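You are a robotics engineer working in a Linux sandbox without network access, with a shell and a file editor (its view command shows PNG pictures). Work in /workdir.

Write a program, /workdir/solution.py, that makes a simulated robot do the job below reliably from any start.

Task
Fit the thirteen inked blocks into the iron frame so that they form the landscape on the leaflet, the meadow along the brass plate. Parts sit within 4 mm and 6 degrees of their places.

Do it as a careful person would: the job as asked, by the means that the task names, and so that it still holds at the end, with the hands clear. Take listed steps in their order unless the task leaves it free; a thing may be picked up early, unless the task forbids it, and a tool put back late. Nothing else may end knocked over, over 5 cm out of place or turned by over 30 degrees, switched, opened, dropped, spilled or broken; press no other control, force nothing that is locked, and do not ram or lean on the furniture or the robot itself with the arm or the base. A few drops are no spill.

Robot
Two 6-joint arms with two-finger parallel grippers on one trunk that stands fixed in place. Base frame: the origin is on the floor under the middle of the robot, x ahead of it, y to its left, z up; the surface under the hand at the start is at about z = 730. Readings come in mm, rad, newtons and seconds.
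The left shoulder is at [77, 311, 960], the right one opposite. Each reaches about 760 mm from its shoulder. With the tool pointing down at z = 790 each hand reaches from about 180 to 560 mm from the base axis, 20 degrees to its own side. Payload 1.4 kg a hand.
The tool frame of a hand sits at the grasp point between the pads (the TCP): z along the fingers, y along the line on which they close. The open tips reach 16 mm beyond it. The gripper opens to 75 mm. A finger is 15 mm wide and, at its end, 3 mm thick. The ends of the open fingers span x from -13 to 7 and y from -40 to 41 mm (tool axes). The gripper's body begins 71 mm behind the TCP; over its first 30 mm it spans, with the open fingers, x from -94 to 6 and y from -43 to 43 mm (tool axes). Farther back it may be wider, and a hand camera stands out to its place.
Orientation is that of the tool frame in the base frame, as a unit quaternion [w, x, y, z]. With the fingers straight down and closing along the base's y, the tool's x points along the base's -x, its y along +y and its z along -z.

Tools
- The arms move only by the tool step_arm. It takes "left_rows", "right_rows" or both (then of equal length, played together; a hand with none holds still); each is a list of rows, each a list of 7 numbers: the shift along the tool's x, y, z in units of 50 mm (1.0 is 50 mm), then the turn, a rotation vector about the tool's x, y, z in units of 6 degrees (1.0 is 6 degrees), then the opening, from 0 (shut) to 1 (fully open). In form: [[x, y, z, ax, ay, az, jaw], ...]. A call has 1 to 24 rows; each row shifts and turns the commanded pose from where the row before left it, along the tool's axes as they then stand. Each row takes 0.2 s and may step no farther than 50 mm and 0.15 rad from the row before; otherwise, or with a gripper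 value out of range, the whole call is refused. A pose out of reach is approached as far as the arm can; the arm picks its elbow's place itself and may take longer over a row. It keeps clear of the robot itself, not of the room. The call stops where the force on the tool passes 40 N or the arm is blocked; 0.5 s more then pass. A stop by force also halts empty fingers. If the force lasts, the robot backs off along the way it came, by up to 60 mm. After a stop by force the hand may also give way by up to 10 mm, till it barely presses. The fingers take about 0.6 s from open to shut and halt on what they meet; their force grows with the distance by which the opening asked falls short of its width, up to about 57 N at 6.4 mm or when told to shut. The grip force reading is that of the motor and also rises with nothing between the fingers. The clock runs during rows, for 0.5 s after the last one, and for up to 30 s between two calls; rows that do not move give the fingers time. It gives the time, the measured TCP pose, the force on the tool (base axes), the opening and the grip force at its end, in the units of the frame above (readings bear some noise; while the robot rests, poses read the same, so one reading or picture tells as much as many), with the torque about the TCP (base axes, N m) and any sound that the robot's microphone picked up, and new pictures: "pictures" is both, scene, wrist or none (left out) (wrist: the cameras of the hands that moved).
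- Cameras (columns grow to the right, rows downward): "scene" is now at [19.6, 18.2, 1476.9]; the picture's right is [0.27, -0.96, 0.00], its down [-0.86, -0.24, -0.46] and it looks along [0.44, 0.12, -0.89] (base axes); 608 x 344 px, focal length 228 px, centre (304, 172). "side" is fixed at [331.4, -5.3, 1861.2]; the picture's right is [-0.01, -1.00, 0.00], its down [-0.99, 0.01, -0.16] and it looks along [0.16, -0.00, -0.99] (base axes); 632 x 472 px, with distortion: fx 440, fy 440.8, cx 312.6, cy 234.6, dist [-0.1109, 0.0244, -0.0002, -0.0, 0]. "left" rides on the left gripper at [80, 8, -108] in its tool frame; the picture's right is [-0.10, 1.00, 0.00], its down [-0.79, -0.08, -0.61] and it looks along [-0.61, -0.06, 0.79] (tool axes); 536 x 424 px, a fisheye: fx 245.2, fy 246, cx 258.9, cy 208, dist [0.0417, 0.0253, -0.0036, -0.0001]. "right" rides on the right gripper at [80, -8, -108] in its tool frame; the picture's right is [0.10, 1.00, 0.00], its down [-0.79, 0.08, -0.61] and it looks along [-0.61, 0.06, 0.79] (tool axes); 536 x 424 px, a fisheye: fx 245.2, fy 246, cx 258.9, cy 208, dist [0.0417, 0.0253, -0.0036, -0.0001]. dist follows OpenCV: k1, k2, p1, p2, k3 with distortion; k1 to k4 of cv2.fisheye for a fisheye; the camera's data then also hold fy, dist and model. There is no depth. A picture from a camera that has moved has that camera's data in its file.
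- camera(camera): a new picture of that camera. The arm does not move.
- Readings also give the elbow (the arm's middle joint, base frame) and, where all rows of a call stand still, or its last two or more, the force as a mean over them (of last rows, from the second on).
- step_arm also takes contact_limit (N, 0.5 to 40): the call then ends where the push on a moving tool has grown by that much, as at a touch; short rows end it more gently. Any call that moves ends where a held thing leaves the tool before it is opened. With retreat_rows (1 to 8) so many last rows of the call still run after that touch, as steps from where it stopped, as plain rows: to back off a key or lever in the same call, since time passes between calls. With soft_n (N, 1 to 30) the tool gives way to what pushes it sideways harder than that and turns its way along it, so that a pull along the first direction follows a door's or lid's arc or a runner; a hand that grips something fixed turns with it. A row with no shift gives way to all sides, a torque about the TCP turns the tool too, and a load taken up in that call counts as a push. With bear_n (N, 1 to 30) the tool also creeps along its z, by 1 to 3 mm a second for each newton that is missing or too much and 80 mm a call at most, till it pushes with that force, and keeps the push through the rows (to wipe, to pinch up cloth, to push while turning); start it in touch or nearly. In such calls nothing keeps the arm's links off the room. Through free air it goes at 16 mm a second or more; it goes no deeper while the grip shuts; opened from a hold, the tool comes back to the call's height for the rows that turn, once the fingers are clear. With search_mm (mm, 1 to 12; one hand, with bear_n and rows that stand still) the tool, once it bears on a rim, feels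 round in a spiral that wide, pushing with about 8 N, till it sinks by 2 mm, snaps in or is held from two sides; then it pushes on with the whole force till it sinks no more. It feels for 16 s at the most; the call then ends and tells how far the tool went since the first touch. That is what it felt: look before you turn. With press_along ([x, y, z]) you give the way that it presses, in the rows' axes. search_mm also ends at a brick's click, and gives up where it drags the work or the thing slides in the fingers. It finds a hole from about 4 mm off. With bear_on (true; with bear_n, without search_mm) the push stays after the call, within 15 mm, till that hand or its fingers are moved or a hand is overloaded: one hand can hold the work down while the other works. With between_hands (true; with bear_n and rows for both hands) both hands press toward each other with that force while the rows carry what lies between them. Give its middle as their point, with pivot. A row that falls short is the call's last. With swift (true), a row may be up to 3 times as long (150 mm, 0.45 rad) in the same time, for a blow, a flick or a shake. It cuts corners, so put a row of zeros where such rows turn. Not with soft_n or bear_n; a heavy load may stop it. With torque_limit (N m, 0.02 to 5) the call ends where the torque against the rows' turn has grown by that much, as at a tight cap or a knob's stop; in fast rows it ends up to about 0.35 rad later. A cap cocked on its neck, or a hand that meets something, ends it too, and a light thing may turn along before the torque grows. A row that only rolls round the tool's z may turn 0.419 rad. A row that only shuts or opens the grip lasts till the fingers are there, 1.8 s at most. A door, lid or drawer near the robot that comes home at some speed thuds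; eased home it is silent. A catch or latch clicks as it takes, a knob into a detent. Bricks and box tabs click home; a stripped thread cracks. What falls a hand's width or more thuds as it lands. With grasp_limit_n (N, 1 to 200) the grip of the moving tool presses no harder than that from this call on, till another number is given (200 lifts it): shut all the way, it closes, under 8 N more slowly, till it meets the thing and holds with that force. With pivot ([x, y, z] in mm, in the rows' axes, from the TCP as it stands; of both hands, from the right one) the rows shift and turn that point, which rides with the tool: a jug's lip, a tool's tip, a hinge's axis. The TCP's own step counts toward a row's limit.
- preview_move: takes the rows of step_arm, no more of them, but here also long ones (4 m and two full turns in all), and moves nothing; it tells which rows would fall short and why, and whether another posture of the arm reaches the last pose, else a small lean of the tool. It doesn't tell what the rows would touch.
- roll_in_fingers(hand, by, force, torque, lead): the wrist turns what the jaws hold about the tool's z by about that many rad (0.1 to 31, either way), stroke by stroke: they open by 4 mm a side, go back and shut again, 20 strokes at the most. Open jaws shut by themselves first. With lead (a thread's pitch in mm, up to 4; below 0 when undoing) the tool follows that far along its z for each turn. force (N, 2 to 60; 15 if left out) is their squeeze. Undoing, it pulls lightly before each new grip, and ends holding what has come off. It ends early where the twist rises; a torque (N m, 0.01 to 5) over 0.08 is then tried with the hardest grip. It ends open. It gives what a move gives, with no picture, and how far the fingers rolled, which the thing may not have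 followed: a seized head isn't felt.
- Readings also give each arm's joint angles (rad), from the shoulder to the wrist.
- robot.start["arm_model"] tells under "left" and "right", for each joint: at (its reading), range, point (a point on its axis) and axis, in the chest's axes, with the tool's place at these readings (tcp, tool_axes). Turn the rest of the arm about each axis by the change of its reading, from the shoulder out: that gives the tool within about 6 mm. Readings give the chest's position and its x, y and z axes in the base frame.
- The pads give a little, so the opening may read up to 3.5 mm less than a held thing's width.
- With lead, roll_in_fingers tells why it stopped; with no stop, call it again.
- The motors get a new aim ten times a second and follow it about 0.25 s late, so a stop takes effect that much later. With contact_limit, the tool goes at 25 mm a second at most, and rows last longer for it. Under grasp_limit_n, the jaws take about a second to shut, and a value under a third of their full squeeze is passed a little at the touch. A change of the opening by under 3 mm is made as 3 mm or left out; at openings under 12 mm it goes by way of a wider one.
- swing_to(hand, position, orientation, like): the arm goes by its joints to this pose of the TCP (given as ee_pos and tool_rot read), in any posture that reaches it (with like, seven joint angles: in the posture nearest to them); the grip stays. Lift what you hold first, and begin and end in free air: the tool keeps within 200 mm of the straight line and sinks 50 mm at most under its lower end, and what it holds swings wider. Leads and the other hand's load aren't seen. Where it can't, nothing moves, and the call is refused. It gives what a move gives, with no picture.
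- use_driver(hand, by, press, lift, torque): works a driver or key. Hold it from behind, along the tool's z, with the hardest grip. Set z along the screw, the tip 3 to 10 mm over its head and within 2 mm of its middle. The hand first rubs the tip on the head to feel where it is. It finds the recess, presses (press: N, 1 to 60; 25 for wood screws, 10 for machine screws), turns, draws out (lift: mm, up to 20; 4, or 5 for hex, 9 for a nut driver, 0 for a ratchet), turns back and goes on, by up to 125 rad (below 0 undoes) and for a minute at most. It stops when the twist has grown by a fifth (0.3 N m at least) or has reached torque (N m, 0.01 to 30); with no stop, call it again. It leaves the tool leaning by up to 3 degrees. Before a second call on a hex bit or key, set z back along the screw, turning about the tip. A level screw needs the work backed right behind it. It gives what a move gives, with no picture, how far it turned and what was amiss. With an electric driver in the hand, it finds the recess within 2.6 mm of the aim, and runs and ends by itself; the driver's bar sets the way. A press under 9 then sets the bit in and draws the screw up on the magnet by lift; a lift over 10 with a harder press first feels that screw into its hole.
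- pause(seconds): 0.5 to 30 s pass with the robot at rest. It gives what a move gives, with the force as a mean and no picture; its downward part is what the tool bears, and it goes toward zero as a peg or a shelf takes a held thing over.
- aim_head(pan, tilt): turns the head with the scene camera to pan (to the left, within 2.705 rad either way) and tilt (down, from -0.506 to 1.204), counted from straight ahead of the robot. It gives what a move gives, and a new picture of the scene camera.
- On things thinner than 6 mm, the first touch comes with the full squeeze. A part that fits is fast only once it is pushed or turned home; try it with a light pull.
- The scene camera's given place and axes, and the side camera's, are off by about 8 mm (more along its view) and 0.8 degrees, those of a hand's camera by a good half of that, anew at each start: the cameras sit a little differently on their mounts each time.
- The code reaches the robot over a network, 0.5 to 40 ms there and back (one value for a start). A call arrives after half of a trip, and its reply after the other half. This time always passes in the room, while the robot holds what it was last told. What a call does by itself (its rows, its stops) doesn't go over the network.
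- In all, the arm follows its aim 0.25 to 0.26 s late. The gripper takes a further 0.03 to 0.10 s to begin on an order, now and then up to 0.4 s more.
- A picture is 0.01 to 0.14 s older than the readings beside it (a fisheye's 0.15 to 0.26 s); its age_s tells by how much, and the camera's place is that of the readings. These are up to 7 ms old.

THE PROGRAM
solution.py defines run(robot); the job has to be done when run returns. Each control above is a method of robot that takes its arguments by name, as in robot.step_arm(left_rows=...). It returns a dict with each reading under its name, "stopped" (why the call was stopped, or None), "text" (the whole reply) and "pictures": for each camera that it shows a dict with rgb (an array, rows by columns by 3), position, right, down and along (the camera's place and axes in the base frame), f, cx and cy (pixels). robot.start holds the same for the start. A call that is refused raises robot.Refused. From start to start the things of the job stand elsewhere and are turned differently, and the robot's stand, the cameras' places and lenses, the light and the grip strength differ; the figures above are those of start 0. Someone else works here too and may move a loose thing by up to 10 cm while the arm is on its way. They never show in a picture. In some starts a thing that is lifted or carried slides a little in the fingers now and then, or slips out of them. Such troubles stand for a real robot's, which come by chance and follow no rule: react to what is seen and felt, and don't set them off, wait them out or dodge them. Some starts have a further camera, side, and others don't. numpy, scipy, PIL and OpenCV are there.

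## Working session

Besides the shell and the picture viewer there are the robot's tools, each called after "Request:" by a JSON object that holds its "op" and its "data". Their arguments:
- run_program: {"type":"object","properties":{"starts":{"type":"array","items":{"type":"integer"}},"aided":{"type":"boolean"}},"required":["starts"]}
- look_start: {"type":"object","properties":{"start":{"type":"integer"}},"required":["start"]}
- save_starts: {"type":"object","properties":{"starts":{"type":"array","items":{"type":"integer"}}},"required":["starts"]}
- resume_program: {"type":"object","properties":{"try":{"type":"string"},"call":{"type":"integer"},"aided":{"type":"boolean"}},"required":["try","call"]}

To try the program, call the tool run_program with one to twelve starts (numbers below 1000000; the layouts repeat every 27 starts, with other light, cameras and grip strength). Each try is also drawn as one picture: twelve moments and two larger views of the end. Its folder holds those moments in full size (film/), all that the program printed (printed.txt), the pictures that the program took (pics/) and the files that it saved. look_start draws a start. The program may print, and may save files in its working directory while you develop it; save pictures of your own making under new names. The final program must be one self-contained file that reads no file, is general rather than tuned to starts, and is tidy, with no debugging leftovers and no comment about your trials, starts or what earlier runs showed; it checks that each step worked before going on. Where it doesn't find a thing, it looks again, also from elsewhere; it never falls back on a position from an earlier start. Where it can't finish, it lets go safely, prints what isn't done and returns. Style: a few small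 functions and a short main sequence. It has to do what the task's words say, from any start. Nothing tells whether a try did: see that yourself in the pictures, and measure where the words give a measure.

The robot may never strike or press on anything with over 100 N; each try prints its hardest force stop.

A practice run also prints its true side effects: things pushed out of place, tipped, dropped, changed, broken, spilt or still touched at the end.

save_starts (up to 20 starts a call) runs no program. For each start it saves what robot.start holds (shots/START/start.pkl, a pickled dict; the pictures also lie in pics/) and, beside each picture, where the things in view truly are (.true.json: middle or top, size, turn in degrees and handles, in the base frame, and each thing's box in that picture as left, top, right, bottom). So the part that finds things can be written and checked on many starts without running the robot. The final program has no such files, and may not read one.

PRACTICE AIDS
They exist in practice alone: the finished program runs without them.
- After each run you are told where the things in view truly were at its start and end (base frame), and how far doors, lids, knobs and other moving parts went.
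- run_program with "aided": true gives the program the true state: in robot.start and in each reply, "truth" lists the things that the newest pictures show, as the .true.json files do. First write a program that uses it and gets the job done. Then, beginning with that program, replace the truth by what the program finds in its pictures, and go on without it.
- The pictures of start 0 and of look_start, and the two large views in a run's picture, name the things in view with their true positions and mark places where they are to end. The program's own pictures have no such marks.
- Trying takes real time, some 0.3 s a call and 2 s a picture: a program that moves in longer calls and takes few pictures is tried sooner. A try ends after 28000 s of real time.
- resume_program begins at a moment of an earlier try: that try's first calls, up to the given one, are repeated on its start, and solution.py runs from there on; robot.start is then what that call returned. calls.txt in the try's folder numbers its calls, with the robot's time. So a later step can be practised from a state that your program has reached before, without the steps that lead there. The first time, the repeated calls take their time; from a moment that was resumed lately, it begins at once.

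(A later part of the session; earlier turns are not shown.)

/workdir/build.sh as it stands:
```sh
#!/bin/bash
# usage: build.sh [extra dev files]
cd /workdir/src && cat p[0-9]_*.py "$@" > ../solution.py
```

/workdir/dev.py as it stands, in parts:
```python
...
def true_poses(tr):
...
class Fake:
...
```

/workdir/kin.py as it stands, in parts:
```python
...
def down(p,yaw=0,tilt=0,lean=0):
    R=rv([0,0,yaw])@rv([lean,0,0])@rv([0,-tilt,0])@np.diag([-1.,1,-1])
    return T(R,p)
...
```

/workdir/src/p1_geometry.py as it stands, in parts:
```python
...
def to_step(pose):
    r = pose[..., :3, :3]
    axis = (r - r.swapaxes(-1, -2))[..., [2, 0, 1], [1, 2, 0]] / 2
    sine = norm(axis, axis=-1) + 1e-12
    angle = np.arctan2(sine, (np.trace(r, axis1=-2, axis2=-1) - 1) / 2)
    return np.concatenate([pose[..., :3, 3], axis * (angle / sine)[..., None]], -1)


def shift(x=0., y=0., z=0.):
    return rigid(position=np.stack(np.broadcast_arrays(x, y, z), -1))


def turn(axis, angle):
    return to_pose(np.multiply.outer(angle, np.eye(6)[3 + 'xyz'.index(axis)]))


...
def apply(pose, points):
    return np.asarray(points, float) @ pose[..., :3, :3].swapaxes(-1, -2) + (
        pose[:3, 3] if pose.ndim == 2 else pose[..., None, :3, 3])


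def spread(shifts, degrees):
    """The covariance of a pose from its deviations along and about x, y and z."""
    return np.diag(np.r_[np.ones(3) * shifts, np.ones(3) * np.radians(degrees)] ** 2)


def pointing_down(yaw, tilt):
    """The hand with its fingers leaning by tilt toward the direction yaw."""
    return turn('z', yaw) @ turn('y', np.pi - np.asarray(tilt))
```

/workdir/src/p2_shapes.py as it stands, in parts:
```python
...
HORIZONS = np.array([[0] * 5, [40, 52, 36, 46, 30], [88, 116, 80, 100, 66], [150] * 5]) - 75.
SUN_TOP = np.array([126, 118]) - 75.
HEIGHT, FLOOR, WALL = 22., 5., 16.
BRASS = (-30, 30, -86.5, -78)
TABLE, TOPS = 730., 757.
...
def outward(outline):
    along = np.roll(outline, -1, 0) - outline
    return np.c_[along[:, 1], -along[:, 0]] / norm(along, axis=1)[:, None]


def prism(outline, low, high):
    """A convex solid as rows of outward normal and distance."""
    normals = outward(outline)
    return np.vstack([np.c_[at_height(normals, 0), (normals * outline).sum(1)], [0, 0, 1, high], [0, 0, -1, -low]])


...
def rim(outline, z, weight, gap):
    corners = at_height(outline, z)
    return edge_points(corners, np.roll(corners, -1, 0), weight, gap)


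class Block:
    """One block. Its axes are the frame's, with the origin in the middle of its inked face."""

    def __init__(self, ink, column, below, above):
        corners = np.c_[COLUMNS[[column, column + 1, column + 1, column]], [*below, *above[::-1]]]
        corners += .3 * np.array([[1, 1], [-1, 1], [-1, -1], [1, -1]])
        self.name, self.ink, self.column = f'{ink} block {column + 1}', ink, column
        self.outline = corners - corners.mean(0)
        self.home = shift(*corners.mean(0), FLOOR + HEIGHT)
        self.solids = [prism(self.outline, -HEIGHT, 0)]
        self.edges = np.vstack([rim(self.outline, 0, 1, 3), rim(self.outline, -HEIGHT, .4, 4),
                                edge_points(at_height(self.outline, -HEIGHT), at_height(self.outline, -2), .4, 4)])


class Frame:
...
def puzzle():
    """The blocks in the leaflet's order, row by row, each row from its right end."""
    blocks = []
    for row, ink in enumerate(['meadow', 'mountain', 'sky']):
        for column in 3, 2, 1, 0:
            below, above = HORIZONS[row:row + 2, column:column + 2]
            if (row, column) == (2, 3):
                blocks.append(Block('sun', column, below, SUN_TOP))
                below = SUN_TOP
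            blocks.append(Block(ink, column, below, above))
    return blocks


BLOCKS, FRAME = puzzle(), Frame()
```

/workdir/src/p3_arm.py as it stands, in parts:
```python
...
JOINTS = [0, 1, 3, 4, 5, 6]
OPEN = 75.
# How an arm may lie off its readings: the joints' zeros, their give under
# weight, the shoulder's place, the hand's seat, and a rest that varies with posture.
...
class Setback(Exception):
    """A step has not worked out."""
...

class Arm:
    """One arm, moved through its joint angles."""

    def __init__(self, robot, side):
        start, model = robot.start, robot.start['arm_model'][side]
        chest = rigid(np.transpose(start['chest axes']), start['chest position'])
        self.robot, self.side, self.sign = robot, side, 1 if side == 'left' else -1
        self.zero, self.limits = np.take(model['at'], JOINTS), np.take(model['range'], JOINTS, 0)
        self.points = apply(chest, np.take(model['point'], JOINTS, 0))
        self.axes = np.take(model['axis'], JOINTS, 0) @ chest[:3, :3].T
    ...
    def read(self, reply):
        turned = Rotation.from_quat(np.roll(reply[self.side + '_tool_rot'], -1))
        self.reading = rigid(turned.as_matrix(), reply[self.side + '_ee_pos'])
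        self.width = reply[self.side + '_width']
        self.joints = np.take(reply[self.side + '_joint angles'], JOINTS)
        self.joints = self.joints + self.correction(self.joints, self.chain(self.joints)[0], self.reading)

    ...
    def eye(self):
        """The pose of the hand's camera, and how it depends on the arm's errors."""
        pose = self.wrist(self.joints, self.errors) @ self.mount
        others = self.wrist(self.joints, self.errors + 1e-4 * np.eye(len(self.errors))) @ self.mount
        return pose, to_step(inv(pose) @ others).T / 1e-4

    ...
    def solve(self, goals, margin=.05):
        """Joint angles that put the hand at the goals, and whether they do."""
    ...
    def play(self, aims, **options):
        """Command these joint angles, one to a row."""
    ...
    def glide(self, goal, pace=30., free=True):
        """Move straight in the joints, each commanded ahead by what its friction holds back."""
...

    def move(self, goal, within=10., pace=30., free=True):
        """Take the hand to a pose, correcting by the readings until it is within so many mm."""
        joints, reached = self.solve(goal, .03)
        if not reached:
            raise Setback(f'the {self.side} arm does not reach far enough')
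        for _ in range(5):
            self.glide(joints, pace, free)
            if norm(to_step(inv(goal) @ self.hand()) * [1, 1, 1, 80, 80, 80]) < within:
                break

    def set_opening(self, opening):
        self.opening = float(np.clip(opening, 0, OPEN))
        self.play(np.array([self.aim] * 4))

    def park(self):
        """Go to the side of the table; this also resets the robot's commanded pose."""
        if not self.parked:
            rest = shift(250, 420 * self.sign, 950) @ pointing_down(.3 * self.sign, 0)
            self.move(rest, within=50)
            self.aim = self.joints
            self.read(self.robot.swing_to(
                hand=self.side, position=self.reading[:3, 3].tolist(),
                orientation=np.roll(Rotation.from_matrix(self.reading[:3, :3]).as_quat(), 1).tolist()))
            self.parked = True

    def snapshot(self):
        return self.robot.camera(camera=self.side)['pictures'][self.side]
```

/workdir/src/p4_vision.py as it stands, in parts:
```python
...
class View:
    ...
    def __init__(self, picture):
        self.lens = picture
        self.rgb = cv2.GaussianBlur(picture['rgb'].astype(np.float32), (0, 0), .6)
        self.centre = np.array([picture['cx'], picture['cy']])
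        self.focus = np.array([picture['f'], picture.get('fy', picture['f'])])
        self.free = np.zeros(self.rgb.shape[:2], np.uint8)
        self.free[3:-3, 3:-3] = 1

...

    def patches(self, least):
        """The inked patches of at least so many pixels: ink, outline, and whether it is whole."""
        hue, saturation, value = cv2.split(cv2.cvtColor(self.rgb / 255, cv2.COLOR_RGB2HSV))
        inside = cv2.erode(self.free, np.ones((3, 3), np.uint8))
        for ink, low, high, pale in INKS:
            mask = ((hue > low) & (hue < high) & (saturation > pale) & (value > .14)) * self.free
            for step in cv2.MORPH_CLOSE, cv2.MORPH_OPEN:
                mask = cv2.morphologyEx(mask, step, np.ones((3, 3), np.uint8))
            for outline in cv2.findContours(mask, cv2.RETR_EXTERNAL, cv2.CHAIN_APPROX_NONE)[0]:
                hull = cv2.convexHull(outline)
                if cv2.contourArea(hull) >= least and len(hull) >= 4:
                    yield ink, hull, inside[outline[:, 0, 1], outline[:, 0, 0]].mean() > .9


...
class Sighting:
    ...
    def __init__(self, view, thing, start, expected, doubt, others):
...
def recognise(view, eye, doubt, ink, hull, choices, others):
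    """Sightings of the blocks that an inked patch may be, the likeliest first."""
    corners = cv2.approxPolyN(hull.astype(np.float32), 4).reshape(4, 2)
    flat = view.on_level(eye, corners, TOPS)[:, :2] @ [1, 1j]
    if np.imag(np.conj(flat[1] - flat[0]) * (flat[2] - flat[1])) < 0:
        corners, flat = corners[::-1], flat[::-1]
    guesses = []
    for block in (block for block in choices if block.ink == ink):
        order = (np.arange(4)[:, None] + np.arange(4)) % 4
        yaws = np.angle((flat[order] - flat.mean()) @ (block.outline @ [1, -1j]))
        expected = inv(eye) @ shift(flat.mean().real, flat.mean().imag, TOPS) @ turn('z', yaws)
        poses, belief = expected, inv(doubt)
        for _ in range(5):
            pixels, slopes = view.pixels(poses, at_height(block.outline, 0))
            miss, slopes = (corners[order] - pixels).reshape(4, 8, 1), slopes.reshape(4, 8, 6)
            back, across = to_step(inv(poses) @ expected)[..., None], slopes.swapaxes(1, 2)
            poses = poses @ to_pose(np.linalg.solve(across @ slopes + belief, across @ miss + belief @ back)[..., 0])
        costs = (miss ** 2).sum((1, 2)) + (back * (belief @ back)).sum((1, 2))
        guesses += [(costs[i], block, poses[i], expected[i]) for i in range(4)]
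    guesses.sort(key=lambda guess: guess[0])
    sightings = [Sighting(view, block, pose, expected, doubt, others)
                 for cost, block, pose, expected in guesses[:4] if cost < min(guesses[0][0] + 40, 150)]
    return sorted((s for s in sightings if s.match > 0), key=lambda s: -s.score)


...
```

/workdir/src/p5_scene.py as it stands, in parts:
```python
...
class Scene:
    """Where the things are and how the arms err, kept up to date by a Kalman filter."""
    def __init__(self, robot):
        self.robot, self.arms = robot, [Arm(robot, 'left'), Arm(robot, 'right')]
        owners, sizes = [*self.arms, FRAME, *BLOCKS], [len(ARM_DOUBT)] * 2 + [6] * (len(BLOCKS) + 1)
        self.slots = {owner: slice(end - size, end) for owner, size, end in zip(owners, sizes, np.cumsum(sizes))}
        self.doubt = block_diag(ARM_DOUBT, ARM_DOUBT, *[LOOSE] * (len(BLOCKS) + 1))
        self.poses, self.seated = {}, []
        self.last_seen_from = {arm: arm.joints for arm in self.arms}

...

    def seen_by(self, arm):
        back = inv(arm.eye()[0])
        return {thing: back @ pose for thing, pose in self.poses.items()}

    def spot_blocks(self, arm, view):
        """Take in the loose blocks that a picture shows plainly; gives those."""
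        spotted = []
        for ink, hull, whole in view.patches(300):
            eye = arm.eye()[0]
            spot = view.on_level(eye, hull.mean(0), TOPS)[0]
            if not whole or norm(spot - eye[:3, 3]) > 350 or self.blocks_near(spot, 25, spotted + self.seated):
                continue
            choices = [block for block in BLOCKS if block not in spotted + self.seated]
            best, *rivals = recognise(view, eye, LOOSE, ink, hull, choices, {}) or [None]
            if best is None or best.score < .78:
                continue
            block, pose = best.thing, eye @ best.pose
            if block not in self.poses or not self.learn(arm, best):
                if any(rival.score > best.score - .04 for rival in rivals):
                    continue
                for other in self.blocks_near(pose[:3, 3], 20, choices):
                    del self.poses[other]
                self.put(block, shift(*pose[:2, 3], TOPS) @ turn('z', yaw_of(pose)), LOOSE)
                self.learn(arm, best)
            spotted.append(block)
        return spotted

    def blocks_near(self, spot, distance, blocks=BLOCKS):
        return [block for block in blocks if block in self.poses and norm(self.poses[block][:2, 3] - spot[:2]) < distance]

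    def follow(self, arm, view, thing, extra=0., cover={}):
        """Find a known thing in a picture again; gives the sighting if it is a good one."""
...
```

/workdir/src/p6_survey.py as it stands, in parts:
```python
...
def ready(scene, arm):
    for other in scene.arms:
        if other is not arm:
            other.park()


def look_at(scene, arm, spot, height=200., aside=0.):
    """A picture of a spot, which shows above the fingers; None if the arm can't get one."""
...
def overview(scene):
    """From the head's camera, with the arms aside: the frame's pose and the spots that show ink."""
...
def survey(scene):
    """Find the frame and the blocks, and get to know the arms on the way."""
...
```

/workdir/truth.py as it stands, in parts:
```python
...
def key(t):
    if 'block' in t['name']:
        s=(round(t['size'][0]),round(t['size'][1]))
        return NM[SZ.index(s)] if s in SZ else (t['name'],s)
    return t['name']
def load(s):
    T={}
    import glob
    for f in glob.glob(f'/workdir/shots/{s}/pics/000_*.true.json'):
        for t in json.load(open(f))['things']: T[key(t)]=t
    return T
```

```bash
cd /workdir && python - <<'E'
p='src/p2_shapes.py';s=open(p).read()
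s=s.replace("""    def __init__(self, ink, column, below, above):
""","""    def __init__(self, ink, column, row, below, above):
""")
s=s.replace("""        self.name, self.ink, self.column = f'{ink} block {column + 1}', ink, column
""","""        self.name, self.ink, self.column, self.row = f'{ink} block {column + 1}', ink, column, row
""")
s=s.replace("""        self.solids = [prism(self.outline, -HEIGHT, 0)]
""","""        self.snug = shift(GAP * (4 - column), -GAP * (row + 1)) @ self.home
        self.solids = [prism(self.outline, -HEIGHT, 0)]
""")
s=s.replace("corners += .3 * np.array","corners += GAP / 2 * np.array")
s=s.replace("HEIGHT, FLOOR, WALL = 22., 5., 16.","HEIGHT, FLOOR, WALL, GAP = 22., 5., 16., .6")
a=s.index("    blocks = []\n");b=s.index("    return blocks")
s=s[:a]+"""    blocks = []
    for row, ink in enumerate(['meadow', 'mountain', 'sky']):
        for column in 3, 2, 1, 0:
            below, above = HORIZONS[row:row + 2, column:column + 2]
            if (row, column) == (2, 3):
                blocks += [Block('sun', 3, 2, below, SUN_TOP), Block(ink, 3, 3, SUN_TOP, above)]
            else:
                blocks.append(Block(ink, column, row, below, above))
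"""+s[b:]
s=s.replace("BLOCKS, FRAME = puzzle(), Frame()","BLOCKS, FRAME = puzzle(), Frame()\nPOND = BLOCKS[1]")
open(p,'w').write(s)

p='src/p3_arm.py';s=open(p).read()
a=s.index("    def move(");b=s.index("    def set_opening")
s=s[:a]+'''    def move(self, goal, within=10., pace=30., free=True):
        """Take the hand to a pose, correcting by the readings until it is within so many mm."""
        joints, reached = self.solve(goal, .03)
        if not reached:
            raise Setback(f'the {self.side} arm does not reach far enough')
        for _ in range(6):
            self.glide(joints, pace, free)
            if np.all(np.abs((goal - self.hand())[:3, 3]) < within):
                break

    def press(self, goal):
        """Go slowly toward a pose that something may keep the hand from."""
        self.move(goal, np.inf, 6, free=False)

    def rise(self):
        hand = self.hand()
        if hand[2, 3] < CARRY - 15:
            self.glide(self.solve(overhead(hand), .03)[0], 15, free=False)

    def reaches(self, hands):
        """Whether the hand gets to these poses from above, with something to spare."""
        heading = self.heading(hands[..., :3, 3])
        beyond = shift(4 * np.cos(heading), 4 * np.sin(heading)) @ hands
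        return self.solve(beyond, .12)[1] & self.solve(overhead(hands), .12)[1]

'''+s[b:]
s=s.replace('''    def set_opening(self, opening):
        self.opening = float(np.clip(opening, 0, OPEN))
        self.play(np.array([self.aim] * 4))
''','''    def set_opening(self, opening):
        self.opening = float(np.clip(opening, 0, OPEN))
        self.play(np.array([self.aim] * 4))

    def let_go(self, opening):
        """Stop pushing, open the fingers and rise."""
        self.play(np.array([self.joints] * 2))
        self.set_opening(opening)
        self.rise()
''')
s=s.replace('''class Arm:
''','''def overhead(hands):
    """The poses straight above these from which the fingertips travel."""
    return shift(z=CARRY - (hands @ shift(z=16))[..., 2, 3]) @ hands


class Arm:
''')
s=s.replace("OPEN = 75.\n","OPEN, CARRY = 75., 805.\n")
s=s.replace("""        if not self.parked:
            rest""","""        if not self.parked:
            self.rise()
            rest""")
open(p,'w').write(s)

p='src/p4_vision.py';s=open(p).read()
s=s.replace('''    guesses = []
    for block in (block for block in choices if block.ink == ink):
''','''    guesses, pond = [], ink == 'meadow' and view.blueness(hull) > .04
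    for block in (block for block in choices if block.ink == ink and (block is POND) == pond):
''')
s=s.replace('''    def patches(self, least):''','''    def blueness(self, hull):
        red, green, blue = self.rgb[cv2.fillConvexPoly(np.zeros_like(self.free), hull, 1) > 0].T
        return np.mean((blue > 1.25 * red) & (blue > green))

    def patches(self, least):''')
open(p,'w').write(s)

p='src/p5_scene.py';s=open(p).read()
s=s.replace("self.poses, self.seated = {}, []","self.poses, self.seated, self.clearings = {}, {}, []")
a=s.index("    def seen_by");b=s.index("    def spot_blocks")
s=s[:a]+'''    def places(self):
        """The poses of the loose things and of the blocks that are in the frame."""
        return {**self.poses, **{block: self.poses[FRAME] @ pose for block, pose in self.seated.items()}}

    def seen_by(self, arm):
        back = inv(arm.eye()[0])
        return {thing: back @ pose for thing, pose in self.places().items()}

'''+s[b:]
s=s.replace("self.blocks_near(spot, 25, spotted + self.seated)","self.blocks_near(spot, 25, spotted + [*self.seated])")
s=s.replace("if block not in spotted + self.seated]","if block not in spotted + [*self.seated]]")
s=s.replace("""        return [block for block in blocks if block in self.poses and norm(self.poses[block][:2, 3] - spot[:2]) < distance]""",
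"""        return [block for block, pose in self.places().items() if block in blocks and norm(pose[:2, 3] - spot[:2]) < distance]""")
open(p,'w').write(s)
E
cat >> src/p6_survey.py <<'E'
    scene.clearings = [pose[:3, 3] for block, pose in scene.poses.items() if block is not FRAME and pose[2, 2] > .997]


def search(scene, block, hints):
    """Look for a block at the hinted spots, then wherever ink shows, then all over the table."""
    def spots():
        yield from hints
        frame = scene.poses[FRAME]
        yield from (spot for spot in overview(scene)[1] if not scene.blocks_near(spot, 30))
        yield from (pose[:3, 3] for other, pose in list(scene.poses.items()) if other is not FRAME and other.ink == block.ink)
        yield from (np.array([x, y, TOPS]) for y in np.linspace(-450, 450, 7) for x in (260, 400, 540, 680))

    for spot in spots():
        for aside in 0, .6:
            for arm in sorted(scene.arms, key=lambda arm: -arm.sign * spot[1]):
                view = look_at(scene, arm, spot, aside=aside)
                if view:
                    scene.spot_blocks(arm, view)
                    break
            if block in scene.poses:
                return
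    raise Setback(f'the {block.name} is nowhere to be seen')
E
cat > src/p7_plan.py <<'E'

# ---------------------------------------------------------------- planning

DEPTH, LEEWAY = 7., 20.
TILTS = np.radians(np.arange(0, 51, 5))


def grips(angles, tilts, back, middle=0.):
    """Hand poses in a block's axes, closing at these angles to its x and set back from its middle."""
    sunk = shift(0, middle, 7 * np.sin(tilts) - DEPTH) @ turn('z', angles + np.pi / 2) @ shift(-back)
    return sunk @ pointing_down(0, tilts) @ shift(z=-16)


def square_grips(block):
    """The grips on the block's two parallel sides, with their widths and costs."""
    angles, tilts = (each.ravel() for each in np.meshgrid([0, np.pi], TILTS[:8]))
    middle = (block.outline[:2, 1].max() + block.outline[2:, 1].min()) / 2
    return grips(angles, tilts, 0., middle), np.full(len(tilts), np.ptp(block.outline[:, 0])), np.degrees(tilts)


def rough_grips(block):
    """Grips from all round, which cost the more the less squarely they meet the block's sides."""
    angles, tilts, back = (each.ravel() for each in np.meshgrid(np.radians(np.arange(0, 360, 7.5)), TILTS, [-7., 0., 7.]))
    edge = rim(block.outline, 0, 1, 1)
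    across, along = np.c_[np.cos(angles), np.sin(angles)], np.c_[-np.sin(angles), np.cos(angles)]
    touched = np.abs(along @ edge[:, :2].T + back[:, None]) < 8
    high, low = (side * np.where(touched, side * across @ edge[:, :2].T, 0).max(1) for side in (1, -1))
    slant = np.degrees(np.arcsin(np.minimum(np.abs(across @ edge[:, 3:5].T) * touched, 1))).max(1)
    costs = np.degrees(tilts) + slant ** 2 / 12 + np.abs(back) + 10 * np.maximum(high - low - 62, 0)
    return grips(angles, tilts, back) @ shift(y=-(high + low) / 2), high - low, costs


def crowding(scene, block, centres, radii):
    """How deep balls at these centres reach into the things other than the block."""
    depth = 0
    for thing, pose in scene.places().items():
        for solid in thing.solids if thing is not block else []:
            gap = (apply(inv(pose), centres) @ solid[:, :3].T - solid[:, 3]).max(-1)
            depth = np.maximum(depth, (radii - gap).max(-1))
    return depth


def hand_crowding(scene, block, hands, widths):
    """How far the open fingers or the camera would reach into other things."""
    sides = np.multiply.outer(np.minimum(widths + LEEWAY, OPEN) / 2 + 2, [1, -1, 1, -1, 0])
    balls = np.stack(np.broadcast_arrays([4, 4, -5, -5, 80], sides, [16, 16, 16, 16, -108]), -1)
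    return crowding(scene, block, apply(hands, balls), np.array([6, 6, 6, 6, 36]))


def fitting_costs(scene, block, poses=None):
    """For each arm and square grip, the cost of fitting the block from these poses, or from anywhere."""
    held, widths, costs = square_grips(block)
    aims = scene.poses[FRAME] @ shift([[-8], [8]], [[10], [-8]], 4) @ block.snug @ held
    table = np.array([np.where(arm.reaches(aims).all(0), costs, np.inf) for arm in scene.arms])
    if poses is None:
        return table
    table = np.repeat(np.where(table <= max(table.min() + 10, 20), table, np.inf)[None], len(poses), 0)
    for i, j in zip(*np.nonzero(np.isfinite(table[0]))):
        hands = poses @ held[j]
        blocked = ~scene.arms[i].reaches(hands) | (hand_crowding(scene, block, hands, widths[j]) > 2)
        table[blocked, i, j] = np.inf
    return table


def choose_grip(scene, block):
    """Arm, grip and width for a block, and whether it can go straight into the frame with them."""
    pose = scene.poses[block]
    table, (held, widths, costs) = fitting_costs(scene, block, pose[None])[0], square_grips(block)
    direct = np.isfinite(table.min())
    if not direct:
        held, widths, costs = rough_grips(block)
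        costs = costs + 15 * hand_crowding(scene, block, pose @ held, widths)
        table = np.array([np.where(arm.reaches(pose @ held), costs, np.inf) for arm in scene.arms])
        if np.isinf(table.min()):
            raise Setback(f'the {block.name} is out of reach')
    i, j = np.unravel_index(table.argmin(), table.shape)
    return scene.arms[i], held[j], widths[j], direct


def choose_clearing(scene, arm, block, grip, width):
    """A free place to set the block down, turned so that it can be fitted from there."""
    spots = np.array(scene.clearings + [[x, y, TABLE + HEIGHT] for x in (240, 285) for y in range(-210, 211, 70)])
    tight = crowding(scene, block, spots[:, None] - [0, 0, 10], norm(block.outline, axis=1).max() + 18)
    poses = shift(*spots.T)[:, None] @ turn('z', np.radians(np.arange(0, 360, 20)))
    onward = fitting_costs(scene, block, poses.reshape(-1, 4, 4)).min((1, 2)).reshape(len(spots), -1)
    onward = np.minimum(onward, 80 + norm(spots[:, :2] - [260, 0], axis=1)[:, None] / 10)
    costs = sum(np.roll(onward, step, 1) * weight for step, weight in [(-1, .2), (0, .6), (1, .2)])
    costs += 10 * (tight[:, None] + hand_crowding(scene, block, poses @ grip, width))
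    costs += norm(spots - arm.hand()[:3, 3], axis=1)[:, None] / 50 + np.where(arm.reaches(poses @ grip), 0, np.inf)
    return poses[np.unravel_index(costs.argmin(), costs.shape)]
E
cat > src/p8_handle.py <<'E'

# ---------------------------------------------------------------- handling

def pick(scene, arm, block, grip, width):
    """Take a block, looking at it anew on the way down, and lift it."""
    ready(scene, arm)
    arm.opening = min(width + LEEWAY, OPEN)
    arm.move(overhead(scene.poses[block] @ grip))
    for above, within in (DEPTH + 12, 4), (0, (3, 3, 1.3)):
        view, before = scene.look(arm), scene.poses[block]
        if block not in scene.spot_blocks(arm, view) and not scene.follow(arm, view, block):
            scene.poses.pop(block, None)
            raise Setback(f'the {block.name} is not where it was')
        if norm(to_step(inv(before) @ scene.poses[block]) * [1, 1, 1, 60, 60, 60]) > 25:
            raise Setback(f'the {block.name} has moved')
        arm.move(scene.poses[block] @ shift(z=above) @ grip, within, 10)
    arm.set_opening(0)
    held = inv(arm.hand()) @ scene.poses.pop(block)
    if not width - 14 < arm.width < width + 5:
        raise Setback(f'the fingers missed the {block.name}')
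    arm.rise()
    return held @ shift(x=0)


def set_aside(scene, arm, block, grip, width):
    pose = choose_clearing(scene, arm, block, grip, width)
    arm.move(overhead(pose @ grip))
    arm.move(shift(z=14) @ pose @ grip, pace=15)
    arm.press(shift(z=-4) @ pose @ grip)
    arm.let_go(arm.width + LEEWAY)


def study_hold(scene, arm, block, held, doubt):
    """From one picture: how the block sits in the hand, and the frame's pose."""
    view, hand = scene.look(arm), inv(arm.mount) @ arm.tips
    sighting = track(view, block, hand @ held, doubt, {})
    if sighting.match < .5:
        raise Setback(f'the {block.name} does not show in the fingers')
    if not scene.follow(arm, view, FRAME, cover={block: sighting.pose}):
        raise Setback('the frame is not where it was')
    return inv(hand) @ sighting.pose


def insert(scene, arm, block, held):
    """Slide the held block against its neighbours, which stand above the frame's wall, and let it down."""
    def over(x, y, z):
        return scene.poses[FRAME] @ shift(x, y, z) @ block.snug @ inv(held)

    def offset():
        return to_step(inv(scene.poses[FRAME] @ block.snug) @ arm.hand() @ held)

    slope = outward(block.outline)[0]
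    clear = np.array([-6, 6 * (1 - slope[0]) / -slope[1]])
    middle = (WALL - FLOOR + HEIGHT) / 2
    arm.move(overhead(over(*clear, 0)))
    held = study_hold(scene, arm, block, held, spread([3, 4, 3], [8, 3, 3]))
    arm.move(over(*clear, HEIGHT + 8), 3, 12)
    held = study_hold(scene, arm, block, held, spread([.5, 2, 2], [4, 1, 1]))
    depth = -apply(inv(held), [[7, 0, 16], [-8, 0, 16]])[:, 2].min()
    low = depth - 1.5 if block.column < 3 else max(depth - 4, 1)
    note('near', offset(), depth)
    pushes = [(8, 3), (3, -10), (9, -6)]
    if block.column == 3:
        early = [(clear[0], -9)] if block.row == 3 else []
    else:
        early = pushes if block.row else [(9, clear[1])]
    arm.move(over(*clear, middle), (3, 3, 2), 8)
    note('mid', offset())
    for push in early:
        arm.press(over(*push, middle))
        note('early', push, offset())
    held = study_hold(scene, arm, block, held, spread([.5, 2, 2], [4, 1, 1]))
    note('seen', offset())
    arm.press(over(*(early or [clear])[-1], low))
    note('low', offset())
    for push in pushes:
        arm.press(over(*push, low))
        note('late', push, offset())
    held = study_hold(scene, arm, block, held, spread([.5, 2, 2], [4, 1, 1]))
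    note('seen', offset())
    arm.let_go(arm.width + LEEWAY)
    scene.seated[block] = block.snug
    view = scene.look(arm)
    scene.follow(arm, view, FRAME)
    others = scene.seen_by(arm)
    sighting = track(view, block, others[block], spread([2, 2, 3], [4, 4, 2]), others)
    note('after', to_step(inv(others[block]) @ sighting.pose), sighting.match)


def fit(scene, block, hints):
    if block not in scene.poses:
        search(scene, block, hints)
    arm, grip, width, direct = choose_grip(scene, block)
    note('plan', block.name, arm.side, direct, width, np.degrees(np.arccos(-grip[2, 2])))
    held = pick(scene, arm, block, grip, width)
    note('picked', arm.width, to_step(held @ grip))
    if direct:
        insert(scene, arm, block, held)
    else:
        set_aside(scene, arm, block, grip, width)
        hints[:] = [(arm.hand() @ inv(grip))[:3, 3] * [1, 1, 0] + [0, 0, TOPS]]
E
cat > src/x_dev.py <<'E'

import pickle,time,sys,traceback
sys.path.insert(0,'/workdir')
import truth as _truth
np.set_printoptions(precision=1,suppress=True,linewidth=200,sign=' ')
SHORT=dict(zip(BLOCKS,'M3 M2 M1 M0 P3 P2 P1 P0 SUN S3 S2 S1 S0'.split())); SHORT[FRAME]='F'
BY={v:k for k,v in SHORT.items()}
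NOTES=open('notes.txt','w'); LOG=[]; TRUE={}; STATE={'pics':0}
def note(*a):
    def f(x):
        if isinstance(x,np.ndarray) and x.shape==(6,): return str(x*[1,1,1,57.3,57.3,57.3])
        return '%.2f'%x if isinstance(x,float) else str(x)
    print(*[f(x) for x in a],file=NOTES,flush=True)
def true_offset(b):
    if 'iron frame' not in TRUE or SHORT[b] not in TRUE: return None
    f,t=TRUE['iron frame'],TRUE[SHORT[b]]; c=(b.outline.min(0)+b.outline.max(0))/2
    F=shift(*f['centre'][:2],f['centre'][2]-8.3)@turn('z',np.radians(f['yaw']))
    B=shift(*t['centre'])@turn('z',np.radians(t['yaw']))@shift(-c[0],-c[1],11)
    s=to_step(inv(F@b.snug)@B); return np.r_[s[:3],t.get('tilt',0),np.degrees(s[5])]
_look=Scene.look
def look(self,arm):
    def snap():
        r=self.robot.camera(camera=arm.side); STATE['pics']+=1
        for t in r.get('truth',[]): TRUE[_truth.key(t)]=t
        return r['pictures'][arm.side]
    arm.snapshot=snap
    v=_look(self,arm); LOG.append(dict(side=arm.side,pic=v.lens,free=np.packbits(v.free),tracks=[],truth=dict(TRUE),joints=arm.joints,width=arm.width)); return v
Scene.look=look
_track=track
def track(view,thing,expected,doubt,others):
    g=_track(view,thing,expected,doubt,others)
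    if LOG and LOG[-1]['pic'] is view.lens:
        LOG[-1]['tracks'].append((SHORT[thing],expected,doubt,{SHORT[k]:p for k,p in others.items()},g.pose,g.match,g.shown))
        b=STATE.get('block')
        note('    track',len(LOG)-1,SHORT[thing],'%.2f %.2f'%(g.match,g.shown),to_step(inv(expected)@g.pose),*(['TRUE',true_offset(b)] if thing is FRAME and b else []))
    return g
def run(robot):
    t0=time.time()
    S=Scene(robot)
    try:
        survey(S)
        print('missing',[SHORT[b] for b in BLOCKS if b not in S.poses],int(time.time()-t0))
        for b in BLOCKS[:13]:
            STATE['block']=b
            hints=[S.poses[b][:3,3]] if b in S.poses else []
            for k in range(4):
                try: fit(S,b,hints)
                except Setback as e:
                    note('SETBACK',e); print(SHORT[b],e)
                    if 'was' not in str(e) and 'moved' not in str(e) or 'frame' in str(e): return
                if b in S.seated: break
            else: return
            o=true_offset(b); print(SHORT[b],k,o)
            if o is not None and (abs(o[2])>2 or o[3]>3): return
        for a in S.arms: a.park()
    finally:
        pickle.dump(LOG,open('log.pkl','wb')); print('real',int(time.time()-t0),STATE['pics'])
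E
./build.sh && python b3.py | grep -v inn | cut -c1-40; cat > c2.py <<'E'
from dev import *
for s in [0,3,7,19,25]:
    st=pickle.load(open(f'shots/{s}/start.pkl','rb')); W=true_poses(list(truth.load(s).values())); S=Scene(Fake(st)); S.poses=dict(W)
    S.clearings=[p[:3,3] for b,p in W.items() if b is not FRAME]; out=[]; t=time.time()
    for b in BLOCKS:
        o=SHORT[b]
        for k in range(4):
            arm,g,w,d=choose_grip(S,b); o+=' %s%d'%(arm.side[0],round(np.degrees(np.arccos(-g[2,2]))))
            if d: break
            o+='@%d'%round((np.degrees(np.arctan2(g[1,1],g[0,1]))+45)%180-45)
            S.poses[b]=choose_clearing(S,arm,b,g,w); o+='>(%d,%d)'%tuple(S.poses[b][:2,3])
        del S.poses[b]; S.seated[b]=b.snug; out.append(o)
    print(s,int(time.time()-t),' | '.join(out))
E
python c2.py
```

```text
3 1.2s missing [] pos [-8.  -0.5 -1.8] [
6 1.2s missing [] pos [-6.3 -5.9  2.4] [
8 1.0s missing [] pos [-5.   8.2 -2.1] [
12 1.0s missing [] pos [-1.4 -3.1 -1.5] 
15 1.1s missing [] pos [-11.1   1.7  -0.
19 1.2s missing [] pos [-2.1 -6.2 -1.5] 
26 1.2s missing [] pos [-4.5 -1.6 -2. ] 
31 1.2s missing [] pos [-13.6   3.9  -1.
40 1.1s missing [] pos [-7.6 -0.8 -2.5] 
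47 1.2s missing [] pos [-4.2 -8.3 -2.7] 
50 1.3s missing [] pos [-8.8 -2.8 -1.7] 
52 1.1s missing [] pos [-3.6  0.1  0.2] 
0 11 M3 l0@0>(240,210) r15 | M2 r5 | M1 r25@83>(240,-210) r0 | M0 r0 | P3 l30@68>(240,210) r25 | P2 l10 | P1 l0 | P0 r5 | SUN l0@0>(471,397) l20 | S3 r45@-7>(240,-140) l0 | S2 r5@0>(240,-140) l0 | S1 r35@75>(240,-140) l0 | S0 l40@105>(471,397) l0
3 9 M3 l0 | M2 r10 | M1 r40@0>(285,-140) r0 | M0 r0 | P3 l10 | P2 l45@113>(471,447) l0 | P1 l0 | P0 r10 | SUN l0 | S3 l20 | S2 r10@0>(285,-140) l0 | S1 r45@75>(285,-140) l0 | S0 l30@0>(471,447) l0
7 7 M3 l10 | M2 r15 | M1 r15@0>(240,-70) l0 | M0 r0@0>(285,-70) l0 | P3 l20 | P2 l15 | P1 l10 | P0 l0@0>(471,397) l5 | SUN l30 | S3 r45@113>(471,-296) r35 | S2 r10@0>(285,-210) l25 | S1 r40@0>(285,-210) l25 | S0 l40@0>(471,397) l20
19 8 M3 l10 | M2 r15 | M1 r30@0>(285,-70) l0 | M0 r0@0>(285,-140) l0 | P3 l20 | P2 l35@0>(240,140) l15 | P1 l10 | P0 r0@0>(285,-140) l5 | SUN l30 | S3 r20@83>(476,-243) r35 | S2 r15@0>(285,-210) l25 | S1 r50@0>(285,-210) l25 | S0 l35@0>(285,70) l20
25 14 M3 l15 | M2 r0@0>(285,-140) r0 | M1 r0 | M0 r0 | P3 l0@-7>(523,256) l5 | P2 l25@0>(240,70) l0 | P1 l0@0>(523,256) l0 | P0 r0 | SUN l0@0>(428,256) l0 | S3 l35@83>(240,70) l0 | S2 r0@0>(285,-140) l0 | S1 r35@0>(285,-210) r10 | S0 r30@0>(285,-140) l0
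```

```bash
cd /workdir && ./build.sh x_dev.py && python -c "import solution"
```

```text
(no output)
```

Request:
{"op": "run_program", "data": {"starts": [3,0], "aided": true}}

```text
start 3: the program ran to its end; ended at 530 s after 407 calls; force stops 0; side effects: none; picture: runs/008_start3/film.png
truly, at the start (base frame, mm): iron frame middle [428.0, 98.0, 746.0], turned -8.0 degrees; meadow block middle [381.0, -203.0, 741.0], turned -92.0 degrees; mountain block middle [413.0, -60.0, 747.0], turned -78.0 degrees; sky block middle [618.0, 33.0, 749.0], turned 52.0 degrees; meadow block middle [646.0, -130.0, 749.0], turned 153.0 degrees; mountain block middle [371.0, 282.0, 741.0], turned -14.0 degrees; sky block middle [726.0, -243.0, 749.0], turned 3.0 degrees; meadow block middle [466.0, -216.0, 749.0], turned -164.0 degrees; mountain block middle [675.0, 379.0, 749.0], turned 33.0 degrees; sky block middle [579.0, -286.0, 748.0], turned -107.0 degrees; meadow block middle [472.0, 444.0, 749.0], turned -178.0 degrees; mountain block middle [578.0, 356.0, 749.0], turned -95.0 degrees; sun block middle [464.0, 327.0, 749.0], turned -69.0 degrees; sky block middle [601.0, 171.0, 749.0], turned -128.0 degrees; yellow t-shirt middle [581.0, 597.0, 763.0], its own corners (two of the hem, then the upper outer ends) [[628.0, 580.0, 731.0], [563.0, 585.0, 731.0], [496.0, 580.0, 731.0], [645.0, 635.0, 731.0]], the middle of its top edge [538.0, 594.0, 770.0], 18% lying open; gray project board middle [590.0, 100.0, 734.0], turned -90.0 degrees
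truly, at the end (base frame, mm): iron frame middle [429.0, 97.0, 746.0], turned -8.0 degrees; meadow block middle [353.0, 58.0, 754.0], turned -8.0 degrees; mountain block middle [360.0, 110.0, 754.0], turned -8.0 degrees; sky block middle [618.0, 33.0, 749.0], turned 52.0 degrees; meadow block middle [398.0, 51.0, 754.0], turned -8.0 degrees; mountain block middle [405.0, 100.0, 754.0], turned -8.0 degrees; sky block middle [763.0, -254.0, 747.0], turned 2.0 degrees; meadow block middle [440.0, 42.0, 754.0], turned -8.0 degrees; mountain block middle [447.0, 86.0, 754.0], turned -8.0 degrees; sky block middle [453.0, 133.0, 754.0], turned -10.0 degrees; meadow block middle [485.0, 36.0, 754.0], turned -8.0 degrees; mountain block middle [491.0, 76.0, 754.0], turned -8.0 degrees; sun block middle [496.0, 106.0, 754.0], turned -8.0 degrees; sky block middle [502.0, 144.0, 754.0], turned -8.0 degrees; gray project board middle [590.0, 100.0, 734.0], turned -90.0 degrees; linocut leaflet middle [882.0, 91.0, 863.0], turned -86.0 degrees
missing [] 50
M3 0 [-0.6 -0.9  0.3  0.  -1. ]
M2 0 [-0.8  0.8  0.3  0.  -1. ]
M1 1 [-0.1 -0.1  0.3  0.  -0. ]
M0 0 [-1.2  0.4  0.3  0.  -0. ]
P3 0 [-0.5  0.2  0.3  0.  -1. ]
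P2 1 [-1.   0.8  0.3  0.  -0. ]
P1 0 [-0.1  1.   0.3  0.  -0. ]
P0 0 [-0.5  1.6  0.3  0.  -0. ]
SUN 0 [ 0.3  0.2  0.3  0.  -0. ]
S3 0 [ 0.1  0.1  0.3  0.  -0. ]
S2 1 [-1.3  0.8  0.3  0.  -2. ]
S1 the fingers missed the sky block 2
real 588 106

start 0: the program ran to its end; ended at 125 s after 76 calls; force stops 0; side effects: none; picture: runs/008_start0/film.png
truly, at the start (base frame, mm): iron frame middle [460.0, 50.0, 746.0], turned -11.0 degrees; meadow block middle [471.0, -322.0, 749.0], turned -137.0 degrees; mountain block middle [472.0, -118.0, 749.0], turned -94.0 degrees; sky block middle [682.0, 136.0, 749.0], turned -34.0 degrees; meadow block middle [615.0, -167.0, 749.0], turned 31.0 degrees; mountain block middle [472.0, 218.0, 749.0], turned -92.0 degrees; sky block middle [697.0, -278.0, 749.0], turned 27.0 degrees; meadow block middle [524.0, -218.0, 749.0], turned 179.0 degrees; mountain block middle [578.0, 394.0, 749.0], turned -95.0 degrees; sky block middle [563.0, -331.0, 749.0], turned 50.0 degrees; meadow block middle [472.0, 394.0, 749.0], turned -178.0 degrees; mountain block middle [653.0, 311.0, 749.0], turned 36.0 degrees; sun block middle [472.0, 306.0, 749.0], turned -85.0 degrees; sky block middle [659.0, -48.0, 749.0], turned -31.0 degrees; yellow t-shirt middle [581.0, 547.0, 763.0], its own corners (two of the hem, then the upper outer ends) [[628.0, 530.0, 731.0], [563.0, 535.0, 731.0], [496.0, 530.0, 731.0], [645.0, 585.0, 731.0]], the middle of its top edge [538.0, 544.0, 770.0], 18% lying open
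truly, at the end (base frame, mm): iron frame middle [460.0, 50.0, 746.0], turned -11.0 degrees; meadow block middle [471.0, -322.0, 749.0], turned -137.0 degrees; mountain block middle [472.0, -118.0, 749.0], turned -94.0 degrees; sky block middle [682.0, 136.0, 749.0], turned -34.0 degrees; meadow block middle [615.0, -167.0, 749.0], turned 31.0 degrees; mountain block middle [472.0, 218.0, 749.0], turned -92.0 degrees; sky block middle [697.0, -278.0, 749.0], turned 27.0 degrees; meadow block middle [524.0, -218.0, 749.0], turned 179.0 degrees; mountain block middle [578.0, 394.0, 749.0], turned -95.0 degrees; sky block middle [563.0, -331.0, 749.0], turned 50.0 degrees; meadow block middle [237.0, 215.0, 741.0], turned 0.0 degrees; mountain block middle [653.0, 311.0, 749.0], turned 36.0 degrees; sun block middle [472.0, 306.0, 749.0], turned -85.0 degrees; sky block middle [659.0, -48.0, 749.0], turned -31.0 degrees; yellow t-shirt middle [581.0, 547.0, 763.0], its own corners (two of the hem, then the upper outer ends) [[628.0, 530.0, 731.0], [563.0, 535.0, 731.0], [496.0, 530.0, 731.0], [645.0, 585.0, 731.0]], the middle of its top edge [538.0, 544.0, 770.0], 18% lying open; gray project board middle [590.0, 50.0, 734.0], turned -90.0 degrees
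missing [] 62
M3 the right arm stopped: out of reach
real 104 26
```

```bash
cd /workdir && head -48 runs/008_start3/notes.txt | cut -c1-150; echo ...; tail -32 runs/008_start3/notes.txt | cut -c1-150; echo; cat runs/008_start0/notes.txt | tail -8; tail -3 runs/008_start0/calls.txt | cut -c1-600
```

```text
    track 7 F 0.77 0.79 [-15.1  -7.2  -2.   -1.    0.7  -0.9]
    track 8 F 0.70 0.70 [ 3.8 -0.4 -0.3  0.  -0.5  1.4]
    track 9 F 0.72 0.73 [ 0.  -0.3 -0.6 -0.1  0.  -0.6]
    track 15 F 0.86 0.89 [ 0.1  0.6 -1.1 -0.4 -0.   0. ]
    track 16 F 0.66 0.83 [ 2.1 -0.5 -1.8  0.1  0.   0.1]
    track 17 F 0.64 0.84 [ 5.4  1.4 -0.6 -0.2 -0.2 -0.1]
plan meadow block 4 left True 53.40 0.00
picked 52.20 [-0.5 -0.3 -0.6  0.1  0.3  0.1]
    track 20 M3 0.97 0.59 [ 0.1  0.7 -0.1 -0.1 -0.1  0. ]
    track 20 F 0.71 0.63 [-0.2 -2.8 -0.5  0.2 -0.5  0.6] TRUE [-9.2  3.  42.3  1.  -1. ]
    track 21 M3 0.97 0.59 [ 0. -0.  0. -0. -0.  0.]
    track 21 F 0.75 0.56 [ 0.4  1.7 -0.9  0.3 -0.3 -0.1] TRUE [-8.4  4.1 30.3  0.  -1. ]
near [-8.1  4.5 29.5 -0.1  0.2 -0.3] 7.59
mid [-7.   7.8 15.8  0.3  0.4  0. ]
    track 22 M3 0.97 0.59 [ 0.  -0.1  0.2 -0.1 -0.1  0. ]
    track 22 F 0.77 0.54 [ 1.1  1.9  0.2  0.1 -0.2  0.1] TRUE [-8.4  5.1 16.3  1.  -0. ]
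seen [-8.   6.  15.7  0.2  0.3  0. ]
low [-6.2  6.   3.7  0.2  0.  -0.3]
late (8, 3) [ 1.   3.6  3.   0.5  1.3 -0.3]
late (3, -10) [-0.1 -3.3  1.4  0.7  1.3  0. ]
late (9, -6) [ 1.2 -0.5  1.   0.9  1.7 -0. ]
    track 23 M3 0.97 0.59 [-0.1  0.1  0.   0.3 -0.1 -0. ]
    track 23 F 0.84 0.49 [ 0.9 -0.3  0.   0.1 -0.   0.1] TRUE [-0.5 -0.9  2.3  2.  -0. ]
seen [ 0.5  0.2  0.9  1.2  1.6 -0. ]
    track 24 F 0.82 0.65 [-1.  -0.4  1.6  0.1  0.2 -0.1] TRUE [-0.6 -0.9  0.3  0.  -1. ]
    track 24 M3 0.97 1.00 [-0.8  0.2 -0.  -0.6 -0.8 -0.4]
after [-0.8  0.2 -0.  -0.6 -0.8 -0.4] 0.97
plan meadow block 3 right True 37.40 5.00
picked 36.40 [ 1.1 -0.1 -0.8 -0.   0.3  0.1]
    track 27 M2 0.97 0.50 [-0.6 -0.2  1.1 -1.  -0.3 -0.2]
    track 27 F 0.76 0.72 [-0.4  3.5 -1.6 -0.4  0.2  0.4] TRUE [-6.5  5.1 44.3  1.  -1. ]
    track 28 M2 0.98 0.50 [ 0.2 -0.3  0.4 -0.1  0.   0.1]
    track 28 F 0.77 0.64 [ 1.4  0.7  0.7  0.3  0.1 -0.4] TRUE [-8.4  4.8 27.3  1.  -0. ]
near [-7.8  4.6 26.7 -0.7  0.4  0.4] 9.40
mid [-6.5  7.3 16.5  0.3 -0.3 -0.1]
early (9, np.float64(6.0)) [ 4.9  6.4 14.5 -0.   0.4 -0.2]
    track 29 M2 0.98 0.52 [-0.   0.2 -0.2  0.2  0.  -0.1]
    track 29 F 0.75 0.62 [ 4.8 -0.9 -0.8  0.1 -0.  -0.4] TRUE [ 0.2  8.  16.3  1.  -0. ]
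seen [ 0.8  8.2 15.   0.1  0.5 -0.1]
low [ 2.5  4.   9.2 -1.   1.  -0.2]
late (8, 3) [ 0.7  4.3  9.7 -0.3  1.1 -0.1]
late (3, -10) [-6.5  0.2 10.1  1.6  1.1  0.6]
late (9, -6) [-2.9 -1.  10.9  0.8  1.9  0.4]
    track 30 M2 0.99 0.52 [-0.   0.2 -0.2  0.1 -0.2 -0.1]
    track 30 F 0.79 0.60 [-2.2  0.3 -1.3 -0.1  0.3 -0. ] TRUE [-0.5 -1.2 12.3  2.  -0. ]
seen [ 0.7 -0.8 11.6  0.9  1.5  0.2]
    track 31 F 0.80 0.53 [-1.4  1.4  0.2  0.1  0.3  0. ] TRUE [-0.8  0.8  0.3  0.  -1. ]
    track 31 M2 0.90 1.00 [ 0.1 -0.1  2.  -1.4  0.2  0.1]
...
seen [ 0.7 -0.4  5.4  1.4  1.9  0.2]
    track 93 F 0.94 0.53 [-0.7  2.1  1.2  0.2  0.2  0. ] TRUE [ 0.1  0.1  0.3  0.  -0. ]
    track 93 S3 0.98 1.00 [-0.  -0.6  0.3  0.5 -0.1  0.1]
after [-0.  -0.6  0.3  0.5 -0.1  0.1] 0.98
plan sky block 3 right False 37.40 10.00
picked 36.40 [-1.4  0.4 -1.4  0.  -0.1 -0.1]
plan sky block 3 left True 37.40 0.00
picked 36.40 [-1.8 -0.2 -2.   0.   0.1 -0.2]
    track 99 S2 0.95 0.57 [ 0.3  1.1  2.7  0.5 -0.6 -0.3]
    track 99 F 0.91 0.50 [ 1.   3.7 -0.4  0.2  0.1  0.8] TRUE [-5.   5.3 40.3  1.  -1. ]
    track 100 S2 0.95 0.57 [-0.  -0.   0.  -0.   0.1  0. ]
    track 100 F 0.86 0.49 [-1.5 -1.7 -3.7 -0.1  0.6 -0.1] TRUE [-6.4  7.2 28.3  1.  -0. ]
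near [-3.8  6.4 30.8  0.5  0.3  0.1] 11.84
mid [-6.4  4.  15.   0.2  0.3  0.1]
early (8, 3) [ 2.3  4.6 16.2  0.4  1.1 -0.1]
early (3, -10) [ 1.  -3.7 15.7  0.5  0.6 -0.1]
early (9, -6) [ 1.4 -3.9 15.5  0.9  1.8 -0.2]
    track 101 S2 0.96 0.57 [ 0.  -0.2  0.6 -0.6  0.1  0.1]
    track 101 F 0.94 0.44 [ 1.  -2.8  2.6 -0.2 -0.5 -0.4] TRUE [-1.3 -0.2 13.3  2.  -0. ]
seen [ 0.1 -1.3 13.1  0.4  2.1  0.1]
low [ 0.7 -1.3 13.   0.6  2.2  0.1]
late (8, 3) [ 1.6  2.2 13.5  0.1  1.6 -0.4]
late (3, -10) [ 0.1 -1.5 12.7  1.4  0.6  0.1]
late (9, -6) [ 1.3  0.1 12.8  1.5  1.5 -0.4]
    track 102 S2 0.96 0.57 [-0.  -0.   0.  -0.   0.   0.1]
    track 102 F 0.94 0.44 [ 0.5  1.   0.1 -0.  -0.4 -0.1] TRUE [-0.3 -0.1 13.3  2.  -0. ]
seen [ 0.7 -0.7 12.6  1.5  1.5 -0.3]
    track 103 F 0.91 0.55 [-0.2 -0.1  1.6  0.2  0.5 -0.2] TRUE [-1.3  0.8  0.3  0.  -2. ]
    track 103 S2 0.93 1.00 [-0.4 -1.6  3.6  0.5  0.  -1.3]
after [-0.4 -1.6  3.6  0.5  0.  -1.3] 0.93
plan sky block 2 right False 53.82 45.00
SETBACK the fingers missed the sky block 2

    track 8 F 0.78 0.76 [-0.1 -0.3  1.  -0.3  0.4  0. ]
    track 19 F 0.79 0.77 [-0.1  0.3 -0.4 -0.4  0.4 -0.1]
    track 20 F 0.72 0.80 [-2.2 -3.   0.7 -0.2  0.3  0.5]
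    track 21 F 0.70 0.84 [-0.5  2.2  0.5 -0.1  0.1 -0.2]
plan meadow block 4 left False 53.40 0.00
picked 52.40 [-0.2  0.6  0.1  0.2 -0.1 -0.1]
plan meadow block 4 right True 53.40 15.00
SETBACK the right arm stopped: out of reach
74 124.1 s step_arm
75 124.1 s camera
76 125.1 s step_arm
```

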